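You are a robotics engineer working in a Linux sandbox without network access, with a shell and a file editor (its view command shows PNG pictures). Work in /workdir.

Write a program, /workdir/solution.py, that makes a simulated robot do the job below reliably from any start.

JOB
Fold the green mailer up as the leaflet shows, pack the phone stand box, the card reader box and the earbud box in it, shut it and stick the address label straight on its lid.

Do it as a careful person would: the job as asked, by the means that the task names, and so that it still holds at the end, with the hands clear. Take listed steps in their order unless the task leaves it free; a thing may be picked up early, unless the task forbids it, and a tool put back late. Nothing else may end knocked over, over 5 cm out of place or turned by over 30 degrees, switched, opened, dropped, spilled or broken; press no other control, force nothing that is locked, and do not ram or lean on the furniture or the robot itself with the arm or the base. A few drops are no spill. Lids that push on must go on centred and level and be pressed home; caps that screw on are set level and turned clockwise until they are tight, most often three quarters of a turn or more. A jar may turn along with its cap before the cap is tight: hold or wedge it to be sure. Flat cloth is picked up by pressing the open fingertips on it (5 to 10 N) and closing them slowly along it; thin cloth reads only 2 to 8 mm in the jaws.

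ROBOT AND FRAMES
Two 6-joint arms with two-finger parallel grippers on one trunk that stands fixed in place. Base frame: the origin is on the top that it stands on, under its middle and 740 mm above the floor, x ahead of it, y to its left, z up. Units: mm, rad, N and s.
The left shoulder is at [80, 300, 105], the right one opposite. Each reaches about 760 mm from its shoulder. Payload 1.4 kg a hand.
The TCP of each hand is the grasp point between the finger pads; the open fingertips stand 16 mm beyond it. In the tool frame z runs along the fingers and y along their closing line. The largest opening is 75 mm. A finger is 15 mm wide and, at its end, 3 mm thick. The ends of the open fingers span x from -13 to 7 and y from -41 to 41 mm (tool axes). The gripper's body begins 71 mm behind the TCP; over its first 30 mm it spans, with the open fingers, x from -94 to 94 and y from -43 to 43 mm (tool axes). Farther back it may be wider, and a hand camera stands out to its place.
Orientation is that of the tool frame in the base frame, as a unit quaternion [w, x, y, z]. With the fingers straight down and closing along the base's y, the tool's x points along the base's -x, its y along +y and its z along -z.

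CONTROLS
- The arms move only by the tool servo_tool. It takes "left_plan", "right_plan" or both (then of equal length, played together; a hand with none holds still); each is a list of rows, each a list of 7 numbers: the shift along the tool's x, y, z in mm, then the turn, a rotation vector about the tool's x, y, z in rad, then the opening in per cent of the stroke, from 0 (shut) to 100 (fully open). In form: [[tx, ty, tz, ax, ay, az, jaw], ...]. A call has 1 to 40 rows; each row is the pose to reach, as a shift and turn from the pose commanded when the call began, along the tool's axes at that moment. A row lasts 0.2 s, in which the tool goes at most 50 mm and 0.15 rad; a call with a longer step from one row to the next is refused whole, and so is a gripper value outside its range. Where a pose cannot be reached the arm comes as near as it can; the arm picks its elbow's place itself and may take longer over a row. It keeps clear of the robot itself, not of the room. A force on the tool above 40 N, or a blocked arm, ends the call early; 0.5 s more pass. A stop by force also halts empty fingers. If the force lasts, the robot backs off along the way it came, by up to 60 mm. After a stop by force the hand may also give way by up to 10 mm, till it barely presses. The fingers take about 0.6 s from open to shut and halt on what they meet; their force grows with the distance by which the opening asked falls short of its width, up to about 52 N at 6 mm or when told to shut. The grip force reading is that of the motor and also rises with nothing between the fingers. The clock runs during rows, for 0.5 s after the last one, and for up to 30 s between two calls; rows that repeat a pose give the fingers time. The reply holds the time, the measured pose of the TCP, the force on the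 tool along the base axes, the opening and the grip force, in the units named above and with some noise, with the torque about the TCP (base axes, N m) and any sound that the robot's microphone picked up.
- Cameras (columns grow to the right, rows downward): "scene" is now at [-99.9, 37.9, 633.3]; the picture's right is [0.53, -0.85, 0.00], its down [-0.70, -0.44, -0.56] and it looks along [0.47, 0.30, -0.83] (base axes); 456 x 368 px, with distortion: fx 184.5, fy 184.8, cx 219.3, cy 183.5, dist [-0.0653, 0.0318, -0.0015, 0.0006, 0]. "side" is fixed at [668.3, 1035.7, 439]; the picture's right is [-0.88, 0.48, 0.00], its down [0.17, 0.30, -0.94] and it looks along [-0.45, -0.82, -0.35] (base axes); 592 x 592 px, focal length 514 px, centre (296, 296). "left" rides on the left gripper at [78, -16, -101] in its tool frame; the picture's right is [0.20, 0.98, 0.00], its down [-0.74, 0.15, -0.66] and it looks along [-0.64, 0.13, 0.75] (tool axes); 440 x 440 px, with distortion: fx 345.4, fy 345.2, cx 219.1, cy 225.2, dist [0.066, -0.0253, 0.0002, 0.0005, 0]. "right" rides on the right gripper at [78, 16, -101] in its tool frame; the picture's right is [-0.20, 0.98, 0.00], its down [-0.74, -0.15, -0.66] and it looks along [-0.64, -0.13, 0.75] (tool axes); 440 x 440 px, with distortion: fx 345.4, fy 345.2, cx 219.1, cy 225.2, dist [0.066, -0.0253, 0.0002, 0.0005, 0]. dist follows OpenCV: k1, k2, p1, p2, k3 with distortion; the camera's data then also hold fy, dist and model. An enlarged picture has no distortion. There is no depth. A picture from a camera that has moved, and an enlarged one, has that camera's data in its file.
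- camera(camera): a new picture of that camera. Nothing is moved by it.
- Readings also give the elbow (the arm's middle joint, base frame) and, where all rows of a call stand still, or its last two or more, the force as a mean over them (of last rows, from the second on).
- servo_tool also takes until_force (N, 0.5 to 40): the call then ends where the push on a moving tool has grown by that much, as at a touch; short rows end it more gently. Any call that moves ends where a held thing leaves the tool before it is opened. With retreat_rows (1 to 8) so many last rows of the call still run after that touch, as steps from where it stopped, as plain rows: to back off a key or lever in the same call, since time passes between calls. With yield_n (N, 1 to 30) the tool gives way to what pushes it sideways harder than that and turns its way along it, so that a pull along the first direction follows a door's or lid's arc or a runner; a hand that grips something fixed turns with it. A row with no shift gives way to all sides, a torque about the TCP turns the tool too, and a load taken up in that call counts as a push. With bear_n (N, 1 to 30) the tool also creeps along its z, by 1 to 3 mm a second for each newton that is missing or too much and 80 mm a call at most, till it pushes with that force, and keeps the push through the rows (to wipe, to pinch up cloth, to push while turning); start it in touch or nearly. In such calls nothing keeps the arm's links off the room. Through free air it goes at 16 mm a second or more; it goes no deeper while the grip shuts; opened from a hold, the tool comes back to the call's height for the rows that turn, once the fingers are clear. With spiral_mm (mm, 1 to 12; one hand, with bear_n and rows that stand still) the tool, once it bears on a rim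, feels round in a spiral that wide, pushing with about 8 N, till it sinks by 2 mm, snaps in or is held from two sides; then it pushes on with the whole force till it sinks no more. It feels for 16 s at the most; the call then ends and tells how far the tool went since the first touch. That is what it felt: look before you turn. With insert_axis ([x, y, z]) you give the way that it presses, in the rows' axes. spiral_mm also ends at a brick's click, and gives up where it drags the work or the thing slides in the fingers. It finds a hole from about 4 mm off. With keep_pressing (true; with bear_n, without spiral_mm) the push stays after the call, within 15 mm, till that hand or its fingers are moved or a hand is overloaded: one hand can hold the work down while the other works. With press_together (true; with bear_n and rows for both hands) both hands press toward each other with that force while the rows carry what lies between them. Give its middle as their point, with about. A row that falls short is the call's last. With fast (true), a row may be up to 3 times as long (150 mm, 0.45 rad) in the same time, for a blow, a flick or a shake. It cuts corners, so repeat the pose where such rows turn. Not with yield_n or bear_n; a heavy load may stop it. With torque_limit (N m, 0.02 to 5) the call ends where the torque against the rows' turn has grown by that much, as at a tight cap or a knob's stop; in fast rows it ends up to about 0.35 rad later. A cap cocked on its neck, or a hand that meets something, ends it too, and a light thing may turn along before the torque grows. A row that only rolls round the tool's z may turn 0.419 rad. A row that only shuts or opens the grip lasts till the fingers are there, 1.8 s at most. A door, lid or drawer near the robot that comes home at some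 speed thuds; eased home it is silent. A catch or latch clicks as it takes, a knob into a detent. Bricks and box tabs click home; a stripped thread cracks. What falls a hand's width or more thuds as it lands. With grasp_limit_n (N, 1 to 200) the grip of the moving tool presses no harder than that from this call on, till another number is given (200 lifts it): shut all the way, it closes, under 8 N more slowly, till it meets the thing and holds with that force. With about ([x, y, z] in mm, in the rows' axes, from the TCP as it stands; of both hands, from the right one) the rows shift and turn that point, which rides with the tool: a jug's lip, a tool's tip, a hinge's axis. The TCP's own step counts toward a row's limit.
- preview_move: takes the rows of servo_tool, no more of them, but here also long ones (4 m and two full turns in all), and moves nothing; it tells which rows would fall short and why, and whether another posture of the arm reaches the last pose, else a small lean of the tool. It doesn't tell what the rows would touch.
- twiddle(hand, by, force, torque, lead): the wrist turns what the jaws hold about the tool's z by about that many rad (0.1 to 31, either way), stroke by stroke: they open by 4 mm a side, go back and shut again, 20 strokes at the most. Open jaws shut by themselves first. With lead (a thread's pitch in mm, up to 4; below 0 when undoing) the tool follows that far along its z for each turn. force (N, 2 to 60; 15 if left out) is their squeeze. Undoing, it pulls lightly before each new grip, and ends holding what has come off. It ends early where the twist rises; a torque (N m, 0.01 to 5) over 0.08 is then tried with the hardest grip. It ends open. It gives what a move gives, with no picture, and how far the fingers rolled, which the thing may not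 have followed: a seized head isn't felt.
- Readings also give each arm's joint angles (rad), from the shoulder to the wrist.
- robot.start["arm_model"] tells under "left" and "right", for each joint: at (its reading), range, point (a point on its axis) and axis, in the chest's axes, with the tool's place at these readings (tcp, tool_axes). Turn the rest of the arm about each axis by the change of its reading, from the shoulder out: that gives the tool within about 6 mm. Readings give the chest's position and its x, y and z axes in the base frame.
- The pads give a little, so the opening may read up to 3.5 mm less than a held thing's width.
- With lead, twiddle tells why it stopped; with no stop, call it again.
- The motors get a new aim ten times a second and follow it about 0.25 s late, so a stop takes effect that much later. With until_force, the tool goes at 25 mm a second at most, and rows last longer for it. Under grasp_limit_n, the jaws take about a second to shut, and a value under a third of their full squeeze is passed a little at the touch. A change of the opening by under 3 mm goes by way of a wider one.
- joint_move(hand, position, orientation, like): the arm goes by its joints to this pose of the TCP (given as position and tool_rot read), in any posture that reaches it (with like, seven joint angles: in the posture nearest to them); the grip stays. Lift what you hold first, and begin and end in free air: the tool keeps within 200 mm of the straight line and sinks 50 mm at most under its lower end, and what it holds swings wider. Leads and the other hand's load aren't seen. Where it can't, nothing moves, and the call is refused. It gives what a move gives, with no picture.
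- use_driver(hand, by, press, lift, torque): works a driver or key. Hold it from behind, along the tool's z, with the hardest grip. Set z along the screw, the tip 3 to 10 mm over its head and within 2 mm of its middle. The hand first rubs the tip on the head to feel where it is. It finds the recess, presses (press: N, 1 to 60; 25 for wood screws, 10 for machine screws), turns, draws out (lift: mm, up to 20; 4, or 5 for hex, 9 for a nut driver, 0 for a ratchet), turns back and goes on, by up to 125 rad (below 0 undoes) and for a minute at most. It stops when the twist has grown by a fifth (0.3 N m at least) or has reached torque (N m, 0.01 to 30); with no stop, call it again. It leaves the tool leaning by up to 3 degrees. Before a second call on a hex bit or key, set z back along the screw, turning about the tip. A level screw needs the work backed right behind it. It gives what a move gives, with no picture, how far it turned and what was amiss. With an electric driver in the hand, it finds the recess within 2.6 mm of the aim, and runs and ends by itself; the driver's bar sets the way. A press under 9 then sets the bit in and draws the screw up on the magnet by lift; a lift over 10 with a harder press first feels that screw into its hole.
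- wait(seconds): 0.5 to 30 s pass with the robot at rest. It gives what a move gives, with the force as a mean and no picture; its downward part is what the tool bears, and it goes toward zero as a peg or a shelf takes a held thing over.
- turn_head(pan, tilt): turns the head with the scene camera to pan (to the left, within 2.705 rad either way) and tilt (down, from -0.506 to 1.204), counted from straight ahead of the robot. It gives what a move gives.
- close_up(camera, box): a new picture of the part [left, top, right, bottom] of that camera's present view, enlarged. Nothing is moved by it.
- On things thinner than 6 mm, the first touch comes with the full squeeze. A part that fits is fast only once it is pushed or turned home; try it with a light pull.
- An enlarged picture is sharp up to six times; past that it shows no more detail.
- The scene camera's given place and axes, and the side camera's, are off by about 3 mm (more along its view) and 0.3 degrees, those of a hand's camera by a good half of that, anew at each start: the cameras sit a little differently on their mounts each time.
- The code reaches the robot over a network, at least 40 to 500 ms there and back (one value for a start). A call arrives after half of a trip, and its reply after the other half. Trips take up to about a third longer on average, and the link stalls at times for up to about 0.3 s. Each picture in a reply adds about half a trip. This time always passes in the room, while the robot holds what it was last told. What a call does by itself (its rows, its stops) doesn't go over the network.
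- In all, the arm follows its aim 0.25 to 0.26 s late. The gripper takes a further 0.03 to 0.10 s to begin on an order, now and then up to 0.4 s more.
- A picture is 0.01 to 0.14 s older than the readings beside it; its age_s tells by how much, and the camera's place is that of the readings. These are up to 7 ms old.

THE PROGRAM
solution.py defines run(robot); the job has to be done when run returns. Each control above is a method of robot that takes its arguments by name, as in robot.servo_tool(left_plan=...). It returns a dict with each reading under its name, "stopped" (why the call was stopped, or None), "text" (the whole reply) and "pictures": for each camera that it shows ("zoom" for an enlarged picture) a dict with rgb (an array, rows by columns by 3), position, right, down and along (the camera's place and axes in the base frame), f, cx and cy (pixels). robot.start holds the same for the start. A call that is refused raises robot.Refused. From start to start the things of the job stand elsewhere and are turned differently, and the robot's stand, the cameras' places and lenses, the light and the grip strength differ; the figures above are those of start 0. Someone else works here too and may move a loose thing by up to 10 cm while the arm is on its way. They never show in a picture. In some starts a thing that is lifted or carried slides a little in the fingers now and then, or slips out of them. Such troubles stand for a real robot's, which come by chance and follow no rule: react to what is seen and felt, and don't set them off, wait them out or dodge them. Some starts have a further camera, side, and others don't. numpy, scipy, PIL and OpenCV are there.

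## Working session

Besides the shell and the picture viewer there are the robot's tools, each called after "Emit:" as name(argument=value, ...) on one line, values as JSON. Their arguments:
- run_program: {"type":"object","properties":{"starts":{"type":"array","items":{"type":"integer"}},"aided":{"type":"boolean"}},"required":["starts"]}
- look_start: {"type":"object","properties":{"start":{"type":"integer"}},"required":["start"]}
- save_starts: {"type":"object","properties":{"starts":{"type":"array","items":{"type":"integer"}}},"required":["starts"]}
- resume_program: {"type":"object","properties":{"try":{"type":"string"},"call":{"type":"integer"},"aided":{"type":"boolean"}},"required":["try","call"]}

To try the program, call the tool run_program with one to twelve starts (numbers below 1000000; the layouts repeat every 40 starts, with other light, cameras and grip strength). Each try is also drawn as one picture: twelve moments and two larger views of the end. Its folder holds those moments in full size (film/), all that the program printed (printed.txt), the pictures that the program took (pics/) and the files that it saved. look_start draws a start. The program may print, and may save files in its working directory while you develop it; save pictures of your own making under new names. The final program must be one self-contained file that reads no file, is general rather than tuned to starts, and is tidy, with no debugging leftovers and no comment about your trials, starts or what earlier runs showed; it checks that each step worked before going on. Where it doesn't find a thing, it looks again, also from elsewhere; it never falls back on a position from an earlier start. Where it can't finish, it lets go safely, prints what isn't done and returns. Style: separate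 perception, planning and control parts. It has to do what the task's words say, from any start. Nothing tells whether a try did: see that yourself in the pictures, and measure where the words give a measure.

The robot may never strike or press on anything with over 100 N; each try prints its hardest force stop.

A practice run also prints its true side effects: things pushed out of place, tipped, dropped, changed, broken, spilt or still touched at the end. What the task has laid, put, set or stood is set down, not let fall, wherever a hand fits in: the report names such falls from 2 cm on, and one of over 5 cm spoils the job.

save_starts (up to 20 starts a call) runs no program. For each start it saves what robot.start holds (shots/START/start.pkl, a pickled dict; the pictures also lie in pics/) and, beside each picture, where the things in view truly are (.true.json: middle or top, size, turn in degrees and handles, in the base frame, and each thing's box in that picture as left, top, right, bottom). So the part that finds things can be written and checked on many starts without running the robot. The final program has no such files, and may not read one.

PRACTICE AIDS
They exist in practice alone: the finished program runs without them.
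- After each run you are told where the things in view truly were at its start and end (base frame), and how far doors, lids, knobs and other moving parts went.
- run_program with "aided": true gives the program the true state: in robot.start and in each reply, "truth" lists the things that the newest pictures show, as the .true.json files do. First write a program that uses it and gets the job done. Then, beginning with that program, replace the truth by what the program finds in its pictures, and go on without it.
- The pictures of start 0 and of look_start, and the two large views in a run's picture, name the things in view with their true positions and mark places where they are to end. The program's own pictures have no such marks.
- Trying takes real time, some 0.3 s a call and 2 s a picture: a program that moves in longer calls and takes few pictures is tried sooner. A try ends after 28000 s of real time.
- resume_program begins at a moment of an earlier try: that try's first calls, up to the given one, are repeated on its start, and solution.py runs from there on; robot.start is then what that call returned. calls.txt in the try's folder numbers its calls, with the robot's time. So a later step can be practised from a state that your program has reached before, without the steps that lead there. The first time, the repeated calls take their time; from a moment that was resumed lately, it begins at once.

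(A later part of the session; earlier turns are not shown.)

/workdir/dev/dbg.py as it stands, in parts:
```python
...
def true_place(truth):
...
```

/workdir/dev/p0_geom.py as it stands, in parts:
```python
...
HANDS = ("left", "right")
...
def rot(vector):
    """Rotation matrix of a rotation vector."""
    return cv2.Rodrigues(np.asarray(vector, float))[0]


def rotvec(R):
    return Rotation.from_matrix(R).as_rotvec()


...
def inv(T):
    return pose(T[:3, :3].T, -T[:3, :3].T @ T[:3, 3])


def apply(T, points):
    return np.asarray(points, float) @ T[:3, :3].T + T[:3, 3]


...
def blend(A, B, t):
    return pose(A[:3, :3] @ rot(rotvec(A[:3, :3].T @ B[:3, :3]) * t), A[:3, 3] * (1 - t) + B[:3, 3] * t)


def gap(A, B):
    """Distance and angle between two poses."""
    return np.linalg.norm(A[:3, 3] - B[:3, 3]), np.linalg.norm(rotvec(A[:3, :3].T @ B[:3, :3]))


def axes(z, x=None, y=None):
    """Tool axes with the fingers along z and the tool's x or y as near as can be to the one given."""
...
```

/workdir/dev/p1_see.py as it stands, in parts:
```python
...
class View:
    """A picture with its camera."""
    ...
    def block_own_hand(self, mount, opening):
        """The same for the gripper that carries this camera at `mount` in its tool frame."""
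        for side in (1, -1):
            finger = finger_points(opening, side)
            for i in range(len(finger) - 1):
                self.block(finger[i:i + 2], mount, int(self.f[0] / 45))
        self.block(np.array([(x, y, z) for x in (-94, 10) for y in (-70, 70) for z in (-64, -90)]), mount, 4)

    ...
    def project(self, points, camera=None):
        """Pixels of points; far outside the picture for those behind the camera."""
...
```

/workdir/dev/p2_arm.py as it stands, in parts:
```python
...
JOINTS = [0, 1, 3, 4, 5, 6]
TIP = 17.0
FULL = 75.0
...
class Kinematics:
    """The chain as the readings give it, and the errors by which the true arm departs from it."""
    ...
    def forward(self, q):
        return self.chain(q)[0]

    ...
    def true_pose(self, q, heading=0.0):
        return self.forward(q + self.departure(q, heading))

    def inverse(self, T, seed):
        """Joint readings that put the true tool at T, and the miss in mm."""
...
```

View /workdir/m.png

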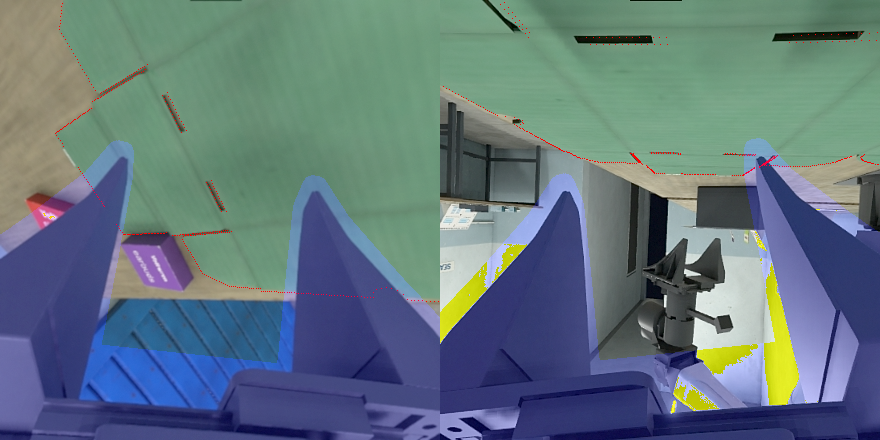

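```bash
cd /workdir; sed -i 's/for x in (-94, 10) for y in (-70, 70) for z in (-64, -90)\]), mount, 4)/for x in (-80, 10) for y in (-70, 70) for z in (-70, -90)]), mount, 4)/' dev/p1_see.py
cat > dev/p3_ctl.py <<'E'


# ----------------------------------------------------------------------------
# Control
# ----------------------------------------------------------------------------

class Trouble(Exception):
    """A step did not work."""


def read_pose(reply, hand):
    w, x, y, z = reply[hand + "_tool_rot"]
    return pose(Rotation.from_quat([x, y, z, w]).as_matrix(), reply[hand + "_position"])


def placed(R, point, spot=(0, 0, TIP)):
    """The tool pose with axes R that puts a spot of the tool (its tip unless told) at a point."""
    return pose(R, np.asarray(point, float) - R @ np.asarray(spot, float))


class Arm:
    """What is known of one arm: its readings, and the aim that it was last given."""

    def __init__(self, hand, start):
        self.hand = hand
        self.kin = Kinematics(start["arm_model"][hand], np.array(start["chest position"]))
        self.heading = np.zeros(6)
        self.q = self.kin.rest.copy()
        self.read(start)
        self.aim_here()
        self.jaw = min(self.opening, FULL)
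        self.mount = inv(self.read_pose) @ View(start["pictures"][hand]).pose

    def read(self, reply):
        q = np.array(reply[self.hand + "_joint angles"])[JOINTS]
        self.heading = np.clip(self.heading + (q - self.q) / 0.004, -1, 1)
        self.q, self.read_pose = q, read_pose(reply, self.hand)
        self.opening = reply[self.hand + "_gripper_width"]
        self.grip = reply[self.hand + "_finger_force"]
        self.force = np.array(reply[self.hand + "_force"])

    def aim_here(self):
        self.q_aim, self.sent, self.trim = self.q.copy(), self.read_pose, np.zeros(6)

    @property
    def pose(self):
        """Where the tool truly is."""
        return self.kin.true_pose(self.q, self.heading)

    @property
    def aim(self):
        return self.kin.true_pose(self.q_aim)

    @property
    def tip(self):
        return apply(self.pose, (0, 0, TIP))


class Arms:
    """Moves both arms along paths of true tool poses."""

    def __init__(self, robot):
        self.robot = robot
        self.arm = {hand: Arm(hand, robot.start) for hand in HANDS}
        self.reply = robot.start

    def __getitem__(self, hand):
        return self.arm[hand]

    def take(self, reply):
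        self.reply = reply
        if "left_position" in reply:
            for arm in self.arm.values():
                arm.read(reply)
        return reply

    def move(self, paths, step=30.0, turn=0.12, hold=0, **options):
        """Runs paths {hand: [pose | opening | (pose, opening), ...]} side by side, in straight pieces.

        Returns None, or why the move ended early."""
        stations = {}
        for hand, path in paths.items():
            arm = self.arm[hand]
            stations[hand] = [(arm.aim, arm.jaw)]
            for item in path if isinstance(path, list) else [path]:
                T, jaw = stations[hand][-1]
                stations[hand].append(item if isinstance(item, tuple) else (T, item) if np.isscalar(item) else (item, jaw))
        legs = max(len(s) for s in stations.values())
        rows = {hand: [] for hand in paths}
        for i in range(1, legs):
            ends = {hand: (s[min(i, len(s)) - 1], s[min(i, len(s) - 1)]) for hand, s in stations.items()}
            gaps = [gap(a[0], b[0]) for a, b in ends.values()]
            count = max(1, *(int(np.ceil(max(d / step, a / turn) - 1e-3)) for d, a in gaps))
            for hand, (a, b) in ends.items():
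                arm = self.arm[hand]
                for t in np.arange(1, count + 1) / count:
                    q, _ = arm.kin.inverse(blend(a[0], b[0], t), rows[hand][-1][0] if rows[hand] else arm.q_aim)
                    rows[hand].append((q, a[1] + (b[1] - a[1]) * t))
        return self.play({hand: r + r[-1:] * hold for hand, r in rows.items()}, **options)

    def play(self, rows, **options):
        """Runs rows {hand: [(joint readings, opening), ...]} of equal length."""
        rows = self.within_limits(rows)
        for first in range(0, len(next(iter(rows.values()))), 40):
            plans, last = {}, {}
            for hand, all_rows in rows.items():
                arm, plans[hand + "_plan"] = self.arm[hand], []
                for q, jaw in all_rows[first:first + 40]:
                    T = arm.kin.forward(q + arm.trim)
                    D = inv(arm.sent) @ T
                    plans[hand + "_plan"].append([*map(float, D[:3, 3]), *map(float, rotvec(D[:3, :3])),
                                                  float(np.clip(100 * jaw / FULL, 0, 100))])
                    last[hand] = q, T, jaw
            reply = self.take(self.robot.servo_tool(**plans, **options))
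            short = [line for line in reply["text"].splitlines() if "out of reach" in line or "short by" in line]
            for hand in rows:
                arm = self.arm[hand]
                arm.q_aim, arm.sent, arm.jaw = last[hand]
                if reply["stopped"] or any(line.startswith(hand) for line in short):
                    arm.aim_here()
            if reply["stopped"] or short:
                return reply["stopped"] or short[0]
        return None

    def within_limits(self, rows):
        """The same rows, with more put in wherever a step would be too long."""
        before = {hand: (self.arm[hand].q_aim, self.arm[hand].jaw) for hand in rows}
        done = {hand: [] for hand in rows}
        for row in zip(*rows.values()):
            gaps = [gap(self.arm[hand].kin.forward(before[hand][0]), self.arm[hand].kin.forward(q)) for hand, (q, _) in zip(rows, row)]
            count = max(1, *(int(np.ceil(max(d / 42, a / 0.125))) for d, a in gaps))
            for hand, (q, jaw) in zip(rows, row):
                q0, jaw0 = before[hand]
                done[hand] += [(q0 + (q - q0) * t, jaw0 + (jaw - jaw0) * t) for t in np.arange(1, count + 1) / count]
                before[hand] = q, jaw
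        return done

    def glide(self, goals, jaws=None):
        """Moves in free air with the joints turning evenly, to readings {hand: q}."""
        rows = {hand: [(q, (jaws or {}).get(hand, self.arm[hand].jaw))] for hand, q in goals.items()}
        return self.play(rows)

    def settle(self, hands, tries=3, tolerance=0.8):
        """Trims the aims in free air until the tools stand where they are wanted."""
        for _ in range(tries):
            off = [hand for hand in hands if np.linalg.norm(self.arm[hand].tip - apply(self.arm[hand].aim, (0, 0, TIP))) > tolerance]
            if not off:
                break
            for hand in off:
                arm = self.arm[hand]
                arm.trim = np.clip(arm.trim + 0.7 * (arm.q_aim - arm.q), -0.03, 0.03)
            self.play({hand: [(self.arm[hand].q_aim, self.arm[hand].jaw)] * 2 for hand in off})
E
cat > dev/x.py <<'E'

# ---- dev experiment helper (aided)
class X(Arms):
    def __init__(s,robot,cal=None,start=None):
        if 'arm_model' not in robot.start:
            st=pickle.load(open('/workdir/shots/%d/start.pkl'%start,'rb')); r0=robot.start; robot.start=st
            Arms.__init__(s,robot); robot.start=r0; s.tr={}; s.last=[]
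            s.take(robot.wait(seconds=0.5)); s.side=View(st['pictures']['side'])
            for a in s.arm.values(): a.aim_here(); a.jaw=min(75,a.opening)
        else:
            s.tr={}; Arms.__init__(s,robot); s.take(robot.start); s.side=View(robot.start['pictures']['side'])
        s.n=0
        if cal:
            for h in HANDS: s[h].kin.errors=np.array(cal[h])
    def take(s,r):
        Arms.take(s,r); s.truth=r.get('truth') or []
        for t in s.truth: s.tr[t['name'].replace('green mailer ','')]=t
        s.last=[t['name'].replace('green mailer ','') for t in s.truth]
        return r
    def M(s): return true_place(s.truth)
    def go(s,left=None,right=None,v=30,w=0.12,**kw):
        why=s.move({h:p for h,p in (('left',left),('right',right)) if p is not None},step=v,turn=w,**kw)
        if why: print('STOP',why[:150])
        return why
    def snap(s,P,half=100,cam='side',tag='',save=True):
        c=s.side if cam=='side' else View(s.rb_cam(cam)); uv=c.project(np.array(P,float)); k=c.f[0]*half/apply(inv(c.pose),P)[2]
        r=s.take(s.robot.close_up(camera=cam,box=[int(uv[0]-k),int(uv[1]-k),int(uv[0]+k),int(uv[1]+k)]))
        if save: s.save(r['pictures']['zoom'],tag)
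        return r['pictures']['zoom']
    def rb_cam(s,cam): return s.take(s.robot.camera(camera=cam))['pictures'][cam]
    def cam(s,cam,tag=''):
        p=s.rb_cam(cam); s.save(p,tag); return p
    def save(s,p,tag):
        s.n+=1; cv2.imwrite('s%02d_%s.png'%(s.n,tag),(255*(p['rgb'][:,:,::-1]/255.)**0.7).astype(np.uint8))
    def ang(s):
        return ' '.join('%s=%.0f'%(''.join(w[0] for w in k.split()) if ' ' in k else k,t['now']) for k,t in s.tr.items() if 'now' in t and abs(t['now'])>0.6 and k in s.last)
    def st(s,tag,h=None,loc=(0,0,TIP)):
        m=s.tr['green mailer']; o=str(tag)
        if h: o+=' %s F%s w%.1f g%.0f'%(np.round(apply(inv(s.M())@s[h].pose,loc),1),np.round(s[h].force),s[h].opening,s[h].grip)
        print(o,'M%s y%d t%d'%([int(x) for x in m['centre']],m['yaw'],m['tilt']),s.ang())
E
cat > dev/b.sh <<'E'
cd /workdir; (cat dev/p0_geom.py dev/p1_see.py dev/p2_arm.py dev/p3_ctl.py dev/dbg.py dev/x.py; echo "CAL23=$(cat dev/cal23.json)"; cat dev/e.py) > solution.py; python3 -m py_compile solution.py
E
cat > dev/e.py <<'E'
def run(robot):
    c=X(robot,CAL23); M=c.M(); Xa,Ya,Za=M[:3,:3].T
    p=lambda *a: apply(M,a)
    c.snap(p(90,0,0),60,save=False)
    R=axes(-Za-0.05*Xa,y=Xa); lo=(0,39,17); li=(0,-39,17)
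    T=placed(R,p(54,50,15),li); c.go(left=(T,75),hold=2); c.st('a','left',li); c.settle(['left']); c.st('b','left',li)
    c.go(left=placed(R,p(54,50,-2),li),v=6,hold=1); c.st('in','left',li); c.st('out','left',lo)
    c.cam('left')
    c.go(left=62,hold=3); c.st('sq','left',li); c.cam('left')
    for a in [3,6,10,15,22,30,40]:
        Ra=rot(-Ya*np.radians(a))@R; jaw=62-a*0.2
        c.go(left=(placed(Ra,p(58,50,-2),(0,-c['left'].opening/2-1.5,17)),jaw),w=0.03); c.st(a,'left',(0,c['left'].opening/2,17))
    c.cam('left')
    c.go(left=75,hold=2); c.go(left=placed(Ra,p(40,50,80),li)); c.st('rel')
    c.take(robot.wait(seconds=10)); c.st('10s')
E
sh dev/b.sh
```

```text
(no output)
```

Emit:
run_program(starts=[23], aided=true)

```text
start 23: the program ran to its end; ended at 34 s after 20 calls; force stops 0; side effects: none; picture: runs/013_start23/film.png
truly, at the start (base frame, mm): green mailer middle [259.0, 95.0, 2.0], turned 86.0 degrees; phone stand box middle [284.0, -264.0, 9.0], turned 64.0 degrees; green mailer inside top [255.0, 95.0, 3.0], turned 86.0 degrees; card reader box middle [3.0, -109.0, 9.0], turned 95.0 degrees; earbud box middle [328.0, -152.0, 10.0], turned -24.0 degrees; address label middle [266.0, 519.0, 75.0], turned 106.0 degrees; green mailer right front ear middle [360.0, 216.0, 2.0], turned to -0.0 degrees (shut 90.0, open 0.0); green mailer right inner wall middle [272.0, 301.0, 2.0], turned to 0.0 degrees (shut 90.0, open 0.0); green mailer right wall top middle [270.0, 266.0, 2.0], turned to 0.0 degrees (shut 90.0, open 0.0); green mailer right outer wall middle [268.0, 230.0, 2.0], turned to 0.0 degrees (shut 90.0, open 0.0); green mailer front wall middle [352.0, 89.0, 2.0], turned to 0.0 degrees (shut 90.0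, open 0.0); green mailer right back ear middle [175.0, 228.0, 2.0], turned to 0.0 degrees (shut 90.0, open 0.0); green mailer left inner wall middle [246.0, -112.0, 2.0], turned to 0.0 degrees (shut 90.0, open 0.0); label feeder middle [230.0, 509.0, 38.0], turned 106.0 degrees; green mailer left front ear middle [343.0, -38.0, 2.0], turned to -0.0 degrees (shut 90.0, open 0.0); green mailer left wall top middle [248.0, -77.0, 2.0], turned to 0.0 degrees (shut 90.0, open 0.0)
truly, at the end (base frame, mm): green mailer middle [262.0, 96.0, 2.0], turned 86.0 degrees; phone stand box middle [284.0, -264.0, 9.0], turned 64.0 degrees; green mailer inside top [258.0, 96.0, 3.0], turned 86.0 degrees; card reader box middle [3.0, -109.0, 9.0], turned 95.0 degrees; earbud box middle [328.0, -152.0, 10.0], turned -23.0 degrees; address label middle [266.0, 519.0, 75.0], turned 106.0 degrees; green mailer front wall middle [356.0, 88.0, 2.0], turned to 0.1 degrees (shut 90.0, open 0.0); green mailer right front ear middle [365.0, 215.0, 2.0], turned to 0.0 degrees (shut 90.0, open 0.0); green mailer right outer wall middle [273.0, 231.0, 2.0], turned to 0.0 degrees (shut 90.0, open 0.0); green mailer right wall top middle [276.0, 267.0, 2.0], turned to -0.0 degrees (shut 90.0, open 0.0); green mailer back wall middle [169.0, 103.0, 2.0], turned to -0.0 degrees (shut 90.0, open 0.0); green mailer right inner wall middle [278.0, 302.0, 2.0], turned to -0.0 degrees (shut 90.0, open 0.0); green mailer right back ear middle [180.0, 230.0, 2.0], turned to 0.0 degrees (shut 90.0, open 0.0); green mailer left front ear middle [345.0, -39.0, 2.0], turned to 0.0 degrees (shut 90.0, open 0.0); green mailer left outer wall middle [252.0, -40.0, 2.0], turned to 0.1 degrees (shut 90.0, open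 0.0); green mailer left wall top middle [249.0, -76.0, 2.0], turned to 0.0 degrees (shut 90.0, open 0.0)
truly, parts that move: green mailer right front ear turns from 90 (shut) to 0 (open) degrees: -0 at the start, -0 to -0 on the way, 0 at the end; green mailer right inner wall turns from 90 (shut) to 0 (open) degrees: 0 at the start, 0 to 0 on the way, -0 at the end; green mailer right wall top turns from 90 (shut) to 0 (open) degrees: 0 at the start, 0 to 0 on the way, -0 at the end; green mailer right outer wall turns from 90 (shut) to 0 (open) degrees: 0 at the start, 0 to 0 on the way, 0 at the end; green mailer front wall turns from 90 (shut) to 0 (open) degrees: 0 at the start, 0 to 2.9 on the way, 0.1 at the end; green mailer right back ear turns from 90 (shut) to 0 (open) degrees: 0 at the start, 0 to 0 on the way, 0 at the end; green mailer left inner wall turns from 90 (shut) to 0 (open) degrees: 0 at the start, 0 to 0 on the way, 0 at the end; green mailer left front ear turns from 90 (shut) to 0 (open) degrees: -0 at the start, -0 to -0 on the way, 0 at the end
a [52.8 50.8 16.5] F[0. 0. 3.] w74.8 g0 M[259, 95, 2] y86 t0 
b [53.2 50.4 15.3] F[-2.  2.  1.] w74.8 g0 M[259, 95, 2] y86 t0 
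in [52.5 50.8  1.3] F[-1. -2. 10.] w74.9 g0 M[259, 95, 2] y86 t0 
out [130.4  50.7  -3.2] F[-1. -2. 10.] w74.9 g0 M[259, 95, 2] y86 t0 
sq [54.2 50.1  0.5] F[-2.  1.  6.] w62.3 g3 M[259, 95, 2] y86 t0 
3 [123.9  48.9   1. ] F[ 5. -3. 10.] w62.3 g3 M[259, 95, 2] y86 t0 fw=3
6 [122.6  50.1   4.6] F[-0. -0. 10.] w61.0 g0 M[259, 95, 2] y86 t0 
10 [122.2  49.2   9.1] F[ 2. -2. 13.] w61.0 g0 M[259, 95, 2] y86 t0 
15 [120.   50.5  13.9] F[ 1. -2. 13.] w59.7 g0 M[260, 95, 2] y86 t0 
22 [116.9  49.6  22.3] F[-1. -3. 13.] w58.3 g0 M[260, 95, 2] y86 t0 
30 [111.6  49.4  30.5] F[-3. -2. 13.] w56.8 g0 M[261, 95, 2] y86 t0 
40 [102.5  50.2  37.3] F[-3. -2. 11.] w53.7 g0 M[264, 96, 2] y86 t0 
rel M[262, 96, 2] y86 t0 
10s M[262, 96, 2] y86 t0
```

```bash
cd /workdir; cat > dev/e.py <<'E'
def run(robot):
    c=X(robot,CAL23); M=c.M(); Xa,Ya,Za=M[:3,:3].T
    p=lambda *a: apply(M,a)
    c.snap(p(90,0,0),60,save=False)
    R=axes(-Za-0.04*Xa,y=Xa); lo=(0,39,17); li=(0,-39,17)
    T=placed(R,p(53,50,15),li); c.go(left=(T,75),hold=2); c.settle(['left'])
    c.go(left=placed(R,p(53,50,-3),li),v=6,hold=1); c.st('in','left',li)
    c.go(left=0,hold=5,grasp_limit_n=7); c.st('sq','left',li)
    for a in [3,6,10,15,22,30,40]:
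        Ra=rot(-Ya*np.radians(a))@R
        c.go(left=placed(Ra,p(55,50,-3),(0,-c['left'].opening/2-1.5,17)),w=0.03); c.st(a,'left',(0,c['left'].opening/2,17))
        if a in (10,40): c.cam('left')
    c.go(left=75,hold=2); c.go(left=placed(Ra,p(40,50,80),li)); c.st('rel')
    c.take(robot.wait(seconds=10)); c.st('10s')
E
sh dev/b.sh
```

```text
(no output)
```

Emit:
run_program(starts=[23], aided=true)

```text
start 23: the program ran to its end; ended at 40 s after 19 calls; force stops 0; side effects: none; picture: runs/014_start23/film.png
truly, at the start (base frame, mm): green mailer middle [259.0, 95.0, 2.0], turned 86.0 degrees; phone stand box middle [284.0, -264.0, 9.0], turned 64.0 degrees; green mailer inside top [255.0, 95.0, 3.0], turned 86.0 degrees; card reader box middle [3.0, -109.0, 9.0], turned 95.0 degrees; earbud box middle [328.0, -152.0, 10.0], turned -24.0 degrees; address label middle [266.0, 519.0, 75.0], turned 106.0 degrees; green mailer right front ear middle [360.0, 216.0, 2.0], turned to -0.0 degrees (shut 90.0, open 0.0); green mailer right inner wall middle [272.0, 301.0, 2.0], turned to 0.0 degrees (shut 90.0, open 0.0); green mailer right wall top middle [270.0, 266.0, 2.0], turned to 0.0 degrees (shut 90.0, open 0.0); green mailer right outer wall middle [268.0, 230.0, 2.0], turned to 0.0 degrees (shut 90.0, open 0.0); green mailer front wall middle [352.0, 89.0, 2.0], turned to 0.0 degrees (shut 90.0, open 0.0); green mailer right back ear middle [175.0, 228.0, 2.0], turned to 0.0 degrees (shut 90.0, open 0.0); green mailer left inner wall middle [246.0, -112.0, 2.0], turned to 0.0 degrees (shut 90.0, open 0.0); label feeder middle [230.0, 509.0, 38.0], turned 106.0 degrees; green mailer left front ear middle [343.0, -38.0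, 2.0], turned to -0.0 degrees (shut 90.0, open 0.0); green mailer left wall top middle [248.0, -77.0, 2.0], turned to 0.0 degrees (shut 90.0, open 0.0)
truly, at the end (base frame, mm): green mailer middle [257.0, 94.0, 2.0], turned 86.0 degrees; phone stand box middle [284.0, -264.0, 9.0], turned 64.0 degrees; green mailer inside top [253.0, 95.0, 3.0], turned 86.0 degrees; card reader box middle [3.0, -109.0, 9.0], turned 95.0 degrees; earbud box middle [328.0, -152.0, 10.0], turned -24.0 degrees; address label middle [266.0, 519.0, 75.0], turned 106.0 degrees; green mailer front wall middle [350.0, 87.0, 4.0], turned to 4.4 degrees (shut 90.0, open 0.0); green mailer right front ear middle [359.0, 215.0, 4.0], turned to 0.0 degrees (shut 90.0, open 0.0); green mailer right outer wall middle [267.0, 230.0, 2.0], turned to 0.0 degrees (shut 90.0, open 0.0); green mailer right wall top middle [270.0, 266.0, 2.0], turned to -0.0 degrees (shut 90.0, open 0.0); green mailer right inner wall middle [272.0, 301.0, 2.0], turned to -0.0 degrees (shut 90.0, open 0.0); green mailer back wall middle [163.0, 101.0, 2.0], turned to -0.1 degrees (shut 90.0, open 0.0); green mailer right back ear middle [174.0, 228.0, 2.0], turned to 0.0 degrees (shut 90.0, open 0.0); green mailer left front ear middle [340.0, -40.0, 4.0], turned to -0.0 degrees (shut 90.0, open 0.0); green mailer left outer wall middle [247.0, -41.0, 2.0], turned to -0.0 degrees (shut 90.0, open 0.0); green mailer left wall top middle [244.0, -77.0, 2.0], turned to -0.0 degrees (shut 90.0, open 0.0)
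truly, parts that move: green mailer right front ear turns from 90 (shut) to 0 (open) degrees: -0 at the start, -0 to -0 on the way, 0 at the end; green mailer right inner wall turns from 90 (shut) to 0 (open) degrees: 0 at the start, 0 to 0 on the way, -0 at the end; green mailer right wall top turns from 90 (shut) to 0 (open) degrees: 0 at the start, 0 to 0 on the way, -0 at the end; green mailer right outer wall turns from 90 (shut) to 0 (open) degrees: 0 at the start, 0 to 0.5 on the way, 0 at the end; green mailer front wall turns from 90 (shut) to 0 (open) degrees: 0 at the start, 0 to 15.9 on the way, 4.4 at the end; green mailer right back ear turns from 90 (shut) to 0 (open) degrees: 0 at the start, 0 to 0 on the way, 0 at the end; green mailer left inner wall turns from 90 (shut) to 0 (open) degrees: 0 at the start, 0 to 0 on the way, 0 at the end; green mailer left front ear turns from 90 (shut) to 0 (open) degrees: -0 at the start, -0 to -0 on the way, -0 at the end
in [51.8 50.6  0.9] F[ 2. -3.  9.] w74.6 g0 M[259, 95, 2] y86 t0 
sq [51.4 50.6  0.3] F[ 1. -1.  9.] w67.3 g5 M[260, 95, 2] y86 t0 
3 [123.6  50.    0.9] F[ 4. -3. 13.] w67.2 g5 M[260, 95, 2] y86 t0 fw=3
6 [123.5  50.4   5.1] F[ 1. -0. 14.] w65.1 g9 M[259, 95, 2] y86 t0 fw=7
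10 [122.4  50.   10.7] F[ 2. -3. 16.] w64.7 g8 M[259, 95, 2] y86 t0 fw=11
15 [121.2  50.4  16.5] F[ 2. -3. 15.] w64.6 g7 M[259, 95, 2] y86 t0 fw=16
22 [112.6  51.   22.6] F[-4. -1. 14.] w56.7 g0 M[261, 95, 2] y86 t0 fw=4
30 [87.7 51.1 18.5] F[ 1. -2.  3.] w28.6 g0 M[265, 96, 2] y85 t0 fw=4
40 [60.8 49.5  6.2] F[ 4. -2.  0.] w0.0 g34 M[265, 96, 2] y85 t0 fw=4
rel M[257, 94, 2] y86 t0 fw=4
10s M[257, 94, 2] y86 t0 fw=4
```

```bash
cd /workdir
cat > dev/e.py <<'E'
def run(robot):
    c=X(robot,CAL23,23); c.snap([350,90,0],60,save=False); M=c.M(); Xa,Ya,Za=M[:3,:3].T
    p=lambda *a: apply(M,a)
    R=axes(-Za-0.04*Xa,y=Xa); lo=(0,39,17); li=(0,-39,17)
    T=placed(R,p(53,50,20),li); c.go(left=(T,75),hold=2); c.settle(['left'])
    c.go(left=placed(R,p(53,50,-3),li),v=6,hold=1)
    c.go(left=0,hold=5,grasp_limit_n=7); c.st('sq','left',li)
    for a in [10,20,30,40]:
        Ra=rot(-Ya*np.radians(a))@R
        c.go(left=placed(Ra,p(55,50,-3),(0,-c['left'].opening/2-1.5,17)),w=0.04); c.st(a,'left',(0,c['left'].opening/2,17))
    c.go(left=75,hold=2); c.go(left=placed(Ra,p(40,50,80),li)); c.st('rel')
    c.take(robot.wait(seconds=10)); c.st('10s'); M=c.M()
    Rr=axes([0.0,0.9,-1],x=[-1,0,0])
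    c.go(right=(placed(Rr,p(-30,-50,40)),0)); c.go(right=placed(Rr,p(-30,-50,-3)))
    R=axes(-Za-0.25*Xa-0.4*Ya,y=Xa)
    c.go(left=[(placed(R,p(100,50,80)),0),placed(R,p(145,50,80)),placed(R,p(145,50,8))])
    for amax in [50,70,90,110,130,150,170]:
        a0=c.tr['front wall']['now']
        pts=[placed(R,p(61.5+r*np.cos(a)+7*np.sin(a),50,max(6,r*np.sin(a)-7*np.cos(a)))) for a in np.radians(np.linspace(max(a0-15,10),amax,7)) for r in [45 if a<1.7 else 55]]
        c.go(left=pts,v=8,hold=2); c.st(amax,'left')
        c.go(left=pts[::-1],v=15); c.st('  rel'); c.take(robot.wait(seconds=20)); c.st('  20s')
    c.snap(p(60,0,30),140)
E
sh dev/b.sh
```

```text
(no output)
```

Emit:
resume_program(try="014_start23", call=19, aided=true)

```text
start 23: the program crashed; ended at 40 s after 0 calls; force stops 0; side effects: none; picture: runs/015_start23/film.png
truly, at the start (base frame, mm): green mailer middle [259.0, 95.0, 2.0], turned 86.0 degrees; phone stand box middle [284.0, -264.0, 9.0], turned 64.0 degrees; green mailer inside top [255.0, 95.0, 3.0], turned 86.0 degrees; card reader box middle [3.0, -109.0, 9.0], turned 95.0 degrees; earbud box middle [328.0, -152.0, 10.0], turned -24.0 degrees; address label middle [266.0, 519.0, 75.0], turned 106.0 degrees; green mailer right front ear middle [360.0, 216.0, 2.0], turned to -0.0 degrees (shut 90.0, open 0.0); green mailer right inner wall middle [272.0, 301.0, 2.0], turned to 0.0 degrees (shut 90.0, open 0.0); green mailer right wall top middle [270.0, 266.0, 2.0], turned to 0.0 degrees (shut 90.0, open 0.0); green mailer right outer wall middle [268.0, 230.0, 2.0], turned to 0.0 degrees (shut 90.0, open 0.0); green mailer front wall middle [352.0, 89.0, 2.0], turned to 0.0 degrees (shut 90.0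, open 0.0); green mailer right back ear middle [175.0, 228.0, 2.0], turned to 0.0 degrees (shut 90.0, open 0.0); green mailer left inner wall middle [246.0, -112.0, 2.0], turned to 0.0 degrees (shut 90.0, open 0.0); label feeder middle [230.0, 509.0, 38.0], turned 106.0 degrees; green mailer left front ear middle [343.0, -38.0, 2.0], turned to -0.0 degrees (shut 90.0, open 0.0); green mailer left wall top middle [248.0, -77.0, 2.0], turned to 0.0 degrees (shut 90.0, open 0.0)
truly, at the end (base frame, mm): green mailer middle [258.0, 95.0, 2.0], turned 86.0 degrees; phone stand box middle [284.0, -264.0, 9.0], turned 64.0 degrees; green mailer inside top [254.0, 95.0, 3.0], turned 86.0 degrees; card reader box middle [3.0, -109.0, 9.0], turned 95.0 degrees; earbud box middle [328.0, -152.0, 10.0], turned -24.0 degrees; address label middle [266.0, 519.0, 75.0], turned 106.0 degrees; green mailer front wall middle [351.0, 88.0, 5.0], turned to 6.0 degrees (shut 90.0, open 0.0); green mailer right front ear middle [359.0, 215.0, 5.0], turned to 0.0 degrees (shut 90.0, open 0.0); green mailer right outer wall middle [268.0, 230.0, 2.0], turned to 0.0 degrees (shut 90.0, open 0.0); green mailer right wall top middle [270.0, 266.0, 2.0], turned to -0.0 degrees (shut 90.0, open 0.0); green mailer right inner wall middle [273.0, 301.0, 2.0], turned to -0.0 degrees (shut 90.0, open 0.0); green mailer back wall middle [164.0, 102.0, 2.0], turned to -0.1 degrees (shut 90.0, open 0.0); green mailer right back ear middle [174.0, 229.0, 2.0], turned to 0.0 degrees (shut 90.0, open 0.0); green mailer left front ear middle [341.0, -39.0, 5.0], turned to -0.0 degrees (shut 90.0, open 0.0); green mailer left outer wall middle [248.0, -41.0, 2.0], turned to 0.1 degrees (shut 90.0, open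 0.0); green mailer left wall top middle [245.0, -77.0, 2.0], turned to -0.0 degrees (shut 90.0, open 0.0)
truly, parts that move: green mailer right front ear turns from 90 (shut) to 0 (open) degrees: -0 at the start, -0 to -0 on the way, 0 at the end; green mailer right inner wall turns from 90 (shut) to 0 (open) degrees: 0 at the start, 0 to 0 on the way, -0 at the end; green mailer right wall top turns from 90 (shut) to 0 (open) degrees: 0 at the start, 0 to 0 on the way, -0 at the end; green mailer right outer wall turns from 90 (shut) to 0 (open) degrees: 0 at the start, 0 to 0.2 on the way, 0 at the end; green mailer front wall turns from 90 (shut) to 0 (open) degrees: 0 at the start, 0 to 23.4 on the way, 6 at the end; green mailer right back ear turns from 90 (shut) to 0 (open) degrees: 0 at the start, 0 to 0 on the way, 0 at the end; green mailer left inner wall turns from 90 (shut) to 0 (open) degrees: 0 at the start, 0 to 0 on the way, 0 at the end; green mailer left front ear turns from 90 (shut) to 0 (open) degrees: -0 at the start, -0 to -0 on the way, -0 at the end
Traceback (most recent call last):
  File "solution.py", line 638, in run
    c=X(robot,CAL23,23); c.snap([350,90,0],60,save=False); M=c.M(); Xa,Ya,Za=M[:3,:3].T
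  File "solution.py", line 606, in __init__
    s.tr={}; Arms.__init__(s,robot); s.take(robot.start); s.side=View(robot.start['pictures']['side'])
             ~~~~~~~~~~~~~^^^^^^^^^
  File "solution.py", line 479, in __init__
    self.arm = {hand: Arm(hand, robot.start) for hand in HANDS}
                      ~~~^^^^^^^^^^^^^^^^^^^
  File "solution.py", line 447, in __init__
    self.mount = inv(self.read_pose) @ View(start["pictures"][hand]).pose
                                            ~~~~~~~~~~~~~~~~~^^^^^^
KeyError: 'left'
```

```bash
cd /workdir; ls dev runs; cat dev/b.sh; cat dev/x.py; cat dev/e.py
```

```text
dev:
b.sh
cal23.json
dbg.py
e.py
fits.pkl
lib0.py
m.sh
mont.py
p0_geom.py
p1_see.py
p2_arm.py
p3_ctl.py
t1.py
t2.py
t3.py
t4.py
t5.py
t6.py
x.py

runs:
004_start0
005_start0
006_start0
007_start23
008_start23
009_start23
010_start23
011_start23
012_start23
013_start23
014_start23
015_start23
cd /workdir; (cat dev/p0_geom.py dev/p1_see.py dev/p2_arm.py dev/p3_ctl.py dev/dbg.py dev/x.py; echo "CAL23=$(cat dev/cal23.json)"; cat dev/e.py) > solution.py; python3 -m py_compile solution.py

# ---- dev experiment helper (aided)
class X(Arms):
    def __init__(s,robot,cal=None,start=None):
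        if 'arm_model' not in robot.start:
            st=pickle.load(open('/workdir/shots/%d/start.pkl'%start,'rb')); r0=robot.start; robot.start=st
            Arms.__init__(s,robot); robot.start=r0; s.tr={}; s.last=[]
            s.take(robot.wait(seconds=0.5)); s.side=View(st['pictures']['side'])
            for a in s.arm.values(): a.aim_here(); a.jaw=min(75,a.opening)
        else:
            s.tr={}; Arms.__init__(s,robot); s.take(robot.start); s.side=View(robot.start['pictures']['side'])
        s.n=0
        if cal:
            for h in HANDS: s[h].kin.errors=np.array(cal[h])
    def take(s,r):
        Arms.take(s,r); s.truth=r.get('truth') or []
        for t in s.truth: s.tr[t['name'].replace('green mailer ','')]=t
        s.last=[t['name'].replace('green mailer ','') for t in s.truth]
        return r
    def M(s): return true_place(s.truth)
    def go(s,left=None,right=None,v=30,w=0.12,**kw):
        why=s.move({h:p for h,p in (('left',left),('right',right)) if p is not None},step=v,turn=w,**kw)
        if why: print('STOP',why[:150])
        return why
    def snap(s,P,half=100,cam='side',tag='',save=True):
        c=s.side if cam=='side' else View(s.rb_cam(cam)); uv=c.project(np.array(P,float)); k=c.f[0]*half/apply(inv(c.pose),P)[2]
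        r=s.take(s.robot.close_up(camera=cam,box=[int(uv[0]-k),int(uv[1]-k),int(uv[0]+k),int(uv[1]+k)]))
        if save: s.save(r['pictures']['zoom'],tag)
        return r['pictures']['zoom']
    def rb_cam(s,cam): return s.take(s.robot.camera(camera=cam))['pictures'][cam]
    def cam(s,cam,tag=''):
        p=s.rb_cam(cam); s.save(p,tag); return p
    def save(s,p,tag):
        s.n+=1; cv2.imwrite('s%02d_%s.png'%(s.n,tag),(255*(p['rgb'][:,:,::-1]/255.)**0.7).astype(np.uint8))
    def ang(s):
        return ' '.join('%s=%.0f'%(''.join(w[0] for w in k.split()) if ' ' in k else k,t['now']) for k,t in s.tr.items() if 'now' in t and abs(t['now'])>0.6 and k in s.last)
    def st(s,tag,h=None,loc=(0,0,TIP)):
        m=s.tr['green mailer']; o=str(tag)
        if h: o+=' %s F%s w%.1f g%.0f'%(np.round(apply(inv(s.M())@s[h].pose,loc),1),np.round(s[h].force),s[h].opening,s[h].grip)
        print(o,'M%s y%d t%d'%([int(x) for x in m['centre']],m['yaw'],m['tilt']),s.ang())
def run(robot):
    c=X(robot,CAL23,23); c.snap([350,90,0],60,save=False); M=c.M(); Xa,Ya,Za=M[:3,:3].T
    p=lambda *a: apply(M,a)
    R=axes(-Za-0.04*Xa,y=Xa); lo=(0,39,17); li=(0,-39,17)
    T=placed(R,p(53,50,20),li); c.go(left=(T,75),hold=2); c.settle(['left'])
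    c.go(left=placed(R,p(53,50,-3),li),v=6,hold=1)
    c.go(left=0,hold=5,grasp_limit_n=7); c.st('sq','left',li)
    for a in [10,20,30,40]:
        Ra=rot(-Ya*np.radians(a))@R
        c.go(left=placed(Ra,p(55,50,-3),(0,-c['left'].opening/2-1.5,17)),w=0.04); c.st(a,'left',(0,c['left'].opening/2,17))
    c.go(left=75,hold=2); c.go(left=placed(Ra,p(40,50,80),li)); c.st('rel')
    c.take(robot.wait(seconds=10)); c.st('10s'); M=c.M()
    Rr=axes([0.0,0.9,-1],x=[-1,0,0])
    c.go(right=(placed(Rr,p(-30,-50,40)),0)); c.go(right=placed(Rr,p(-30,-50,-3)))
    R=axes(-Za-0.25*Xa-0.4*Ya,y=Xa)
    c.go(left=[(placed(R,p(100,50,80)),0),placed(R,p(145,50,80)),placed(R,p(145,50,8))])
    for amax in [50,70,90,110,130,150,170]:
        a0=c.tr['front wall']['now']
        pts=[placed(R,p(61.5+r*np.cos(a)+7*np.sin(a),50,max(6,r*np.sin(a)-7*np.cos(a)))) for a in np.radians(np.linspace(max(a0-15,10),amax,7)) for r in [45 if a<1.7 else 55]]
        c.go(left=pts,v=8,hold=2); c.st(amax,'left')
        c.go(left=pts[::-1],v=15); c.st('  rel'); c.take(robot.wait(seconds=20)); c.st('  20s')
    c.snap(p(60,0,30),140)
```

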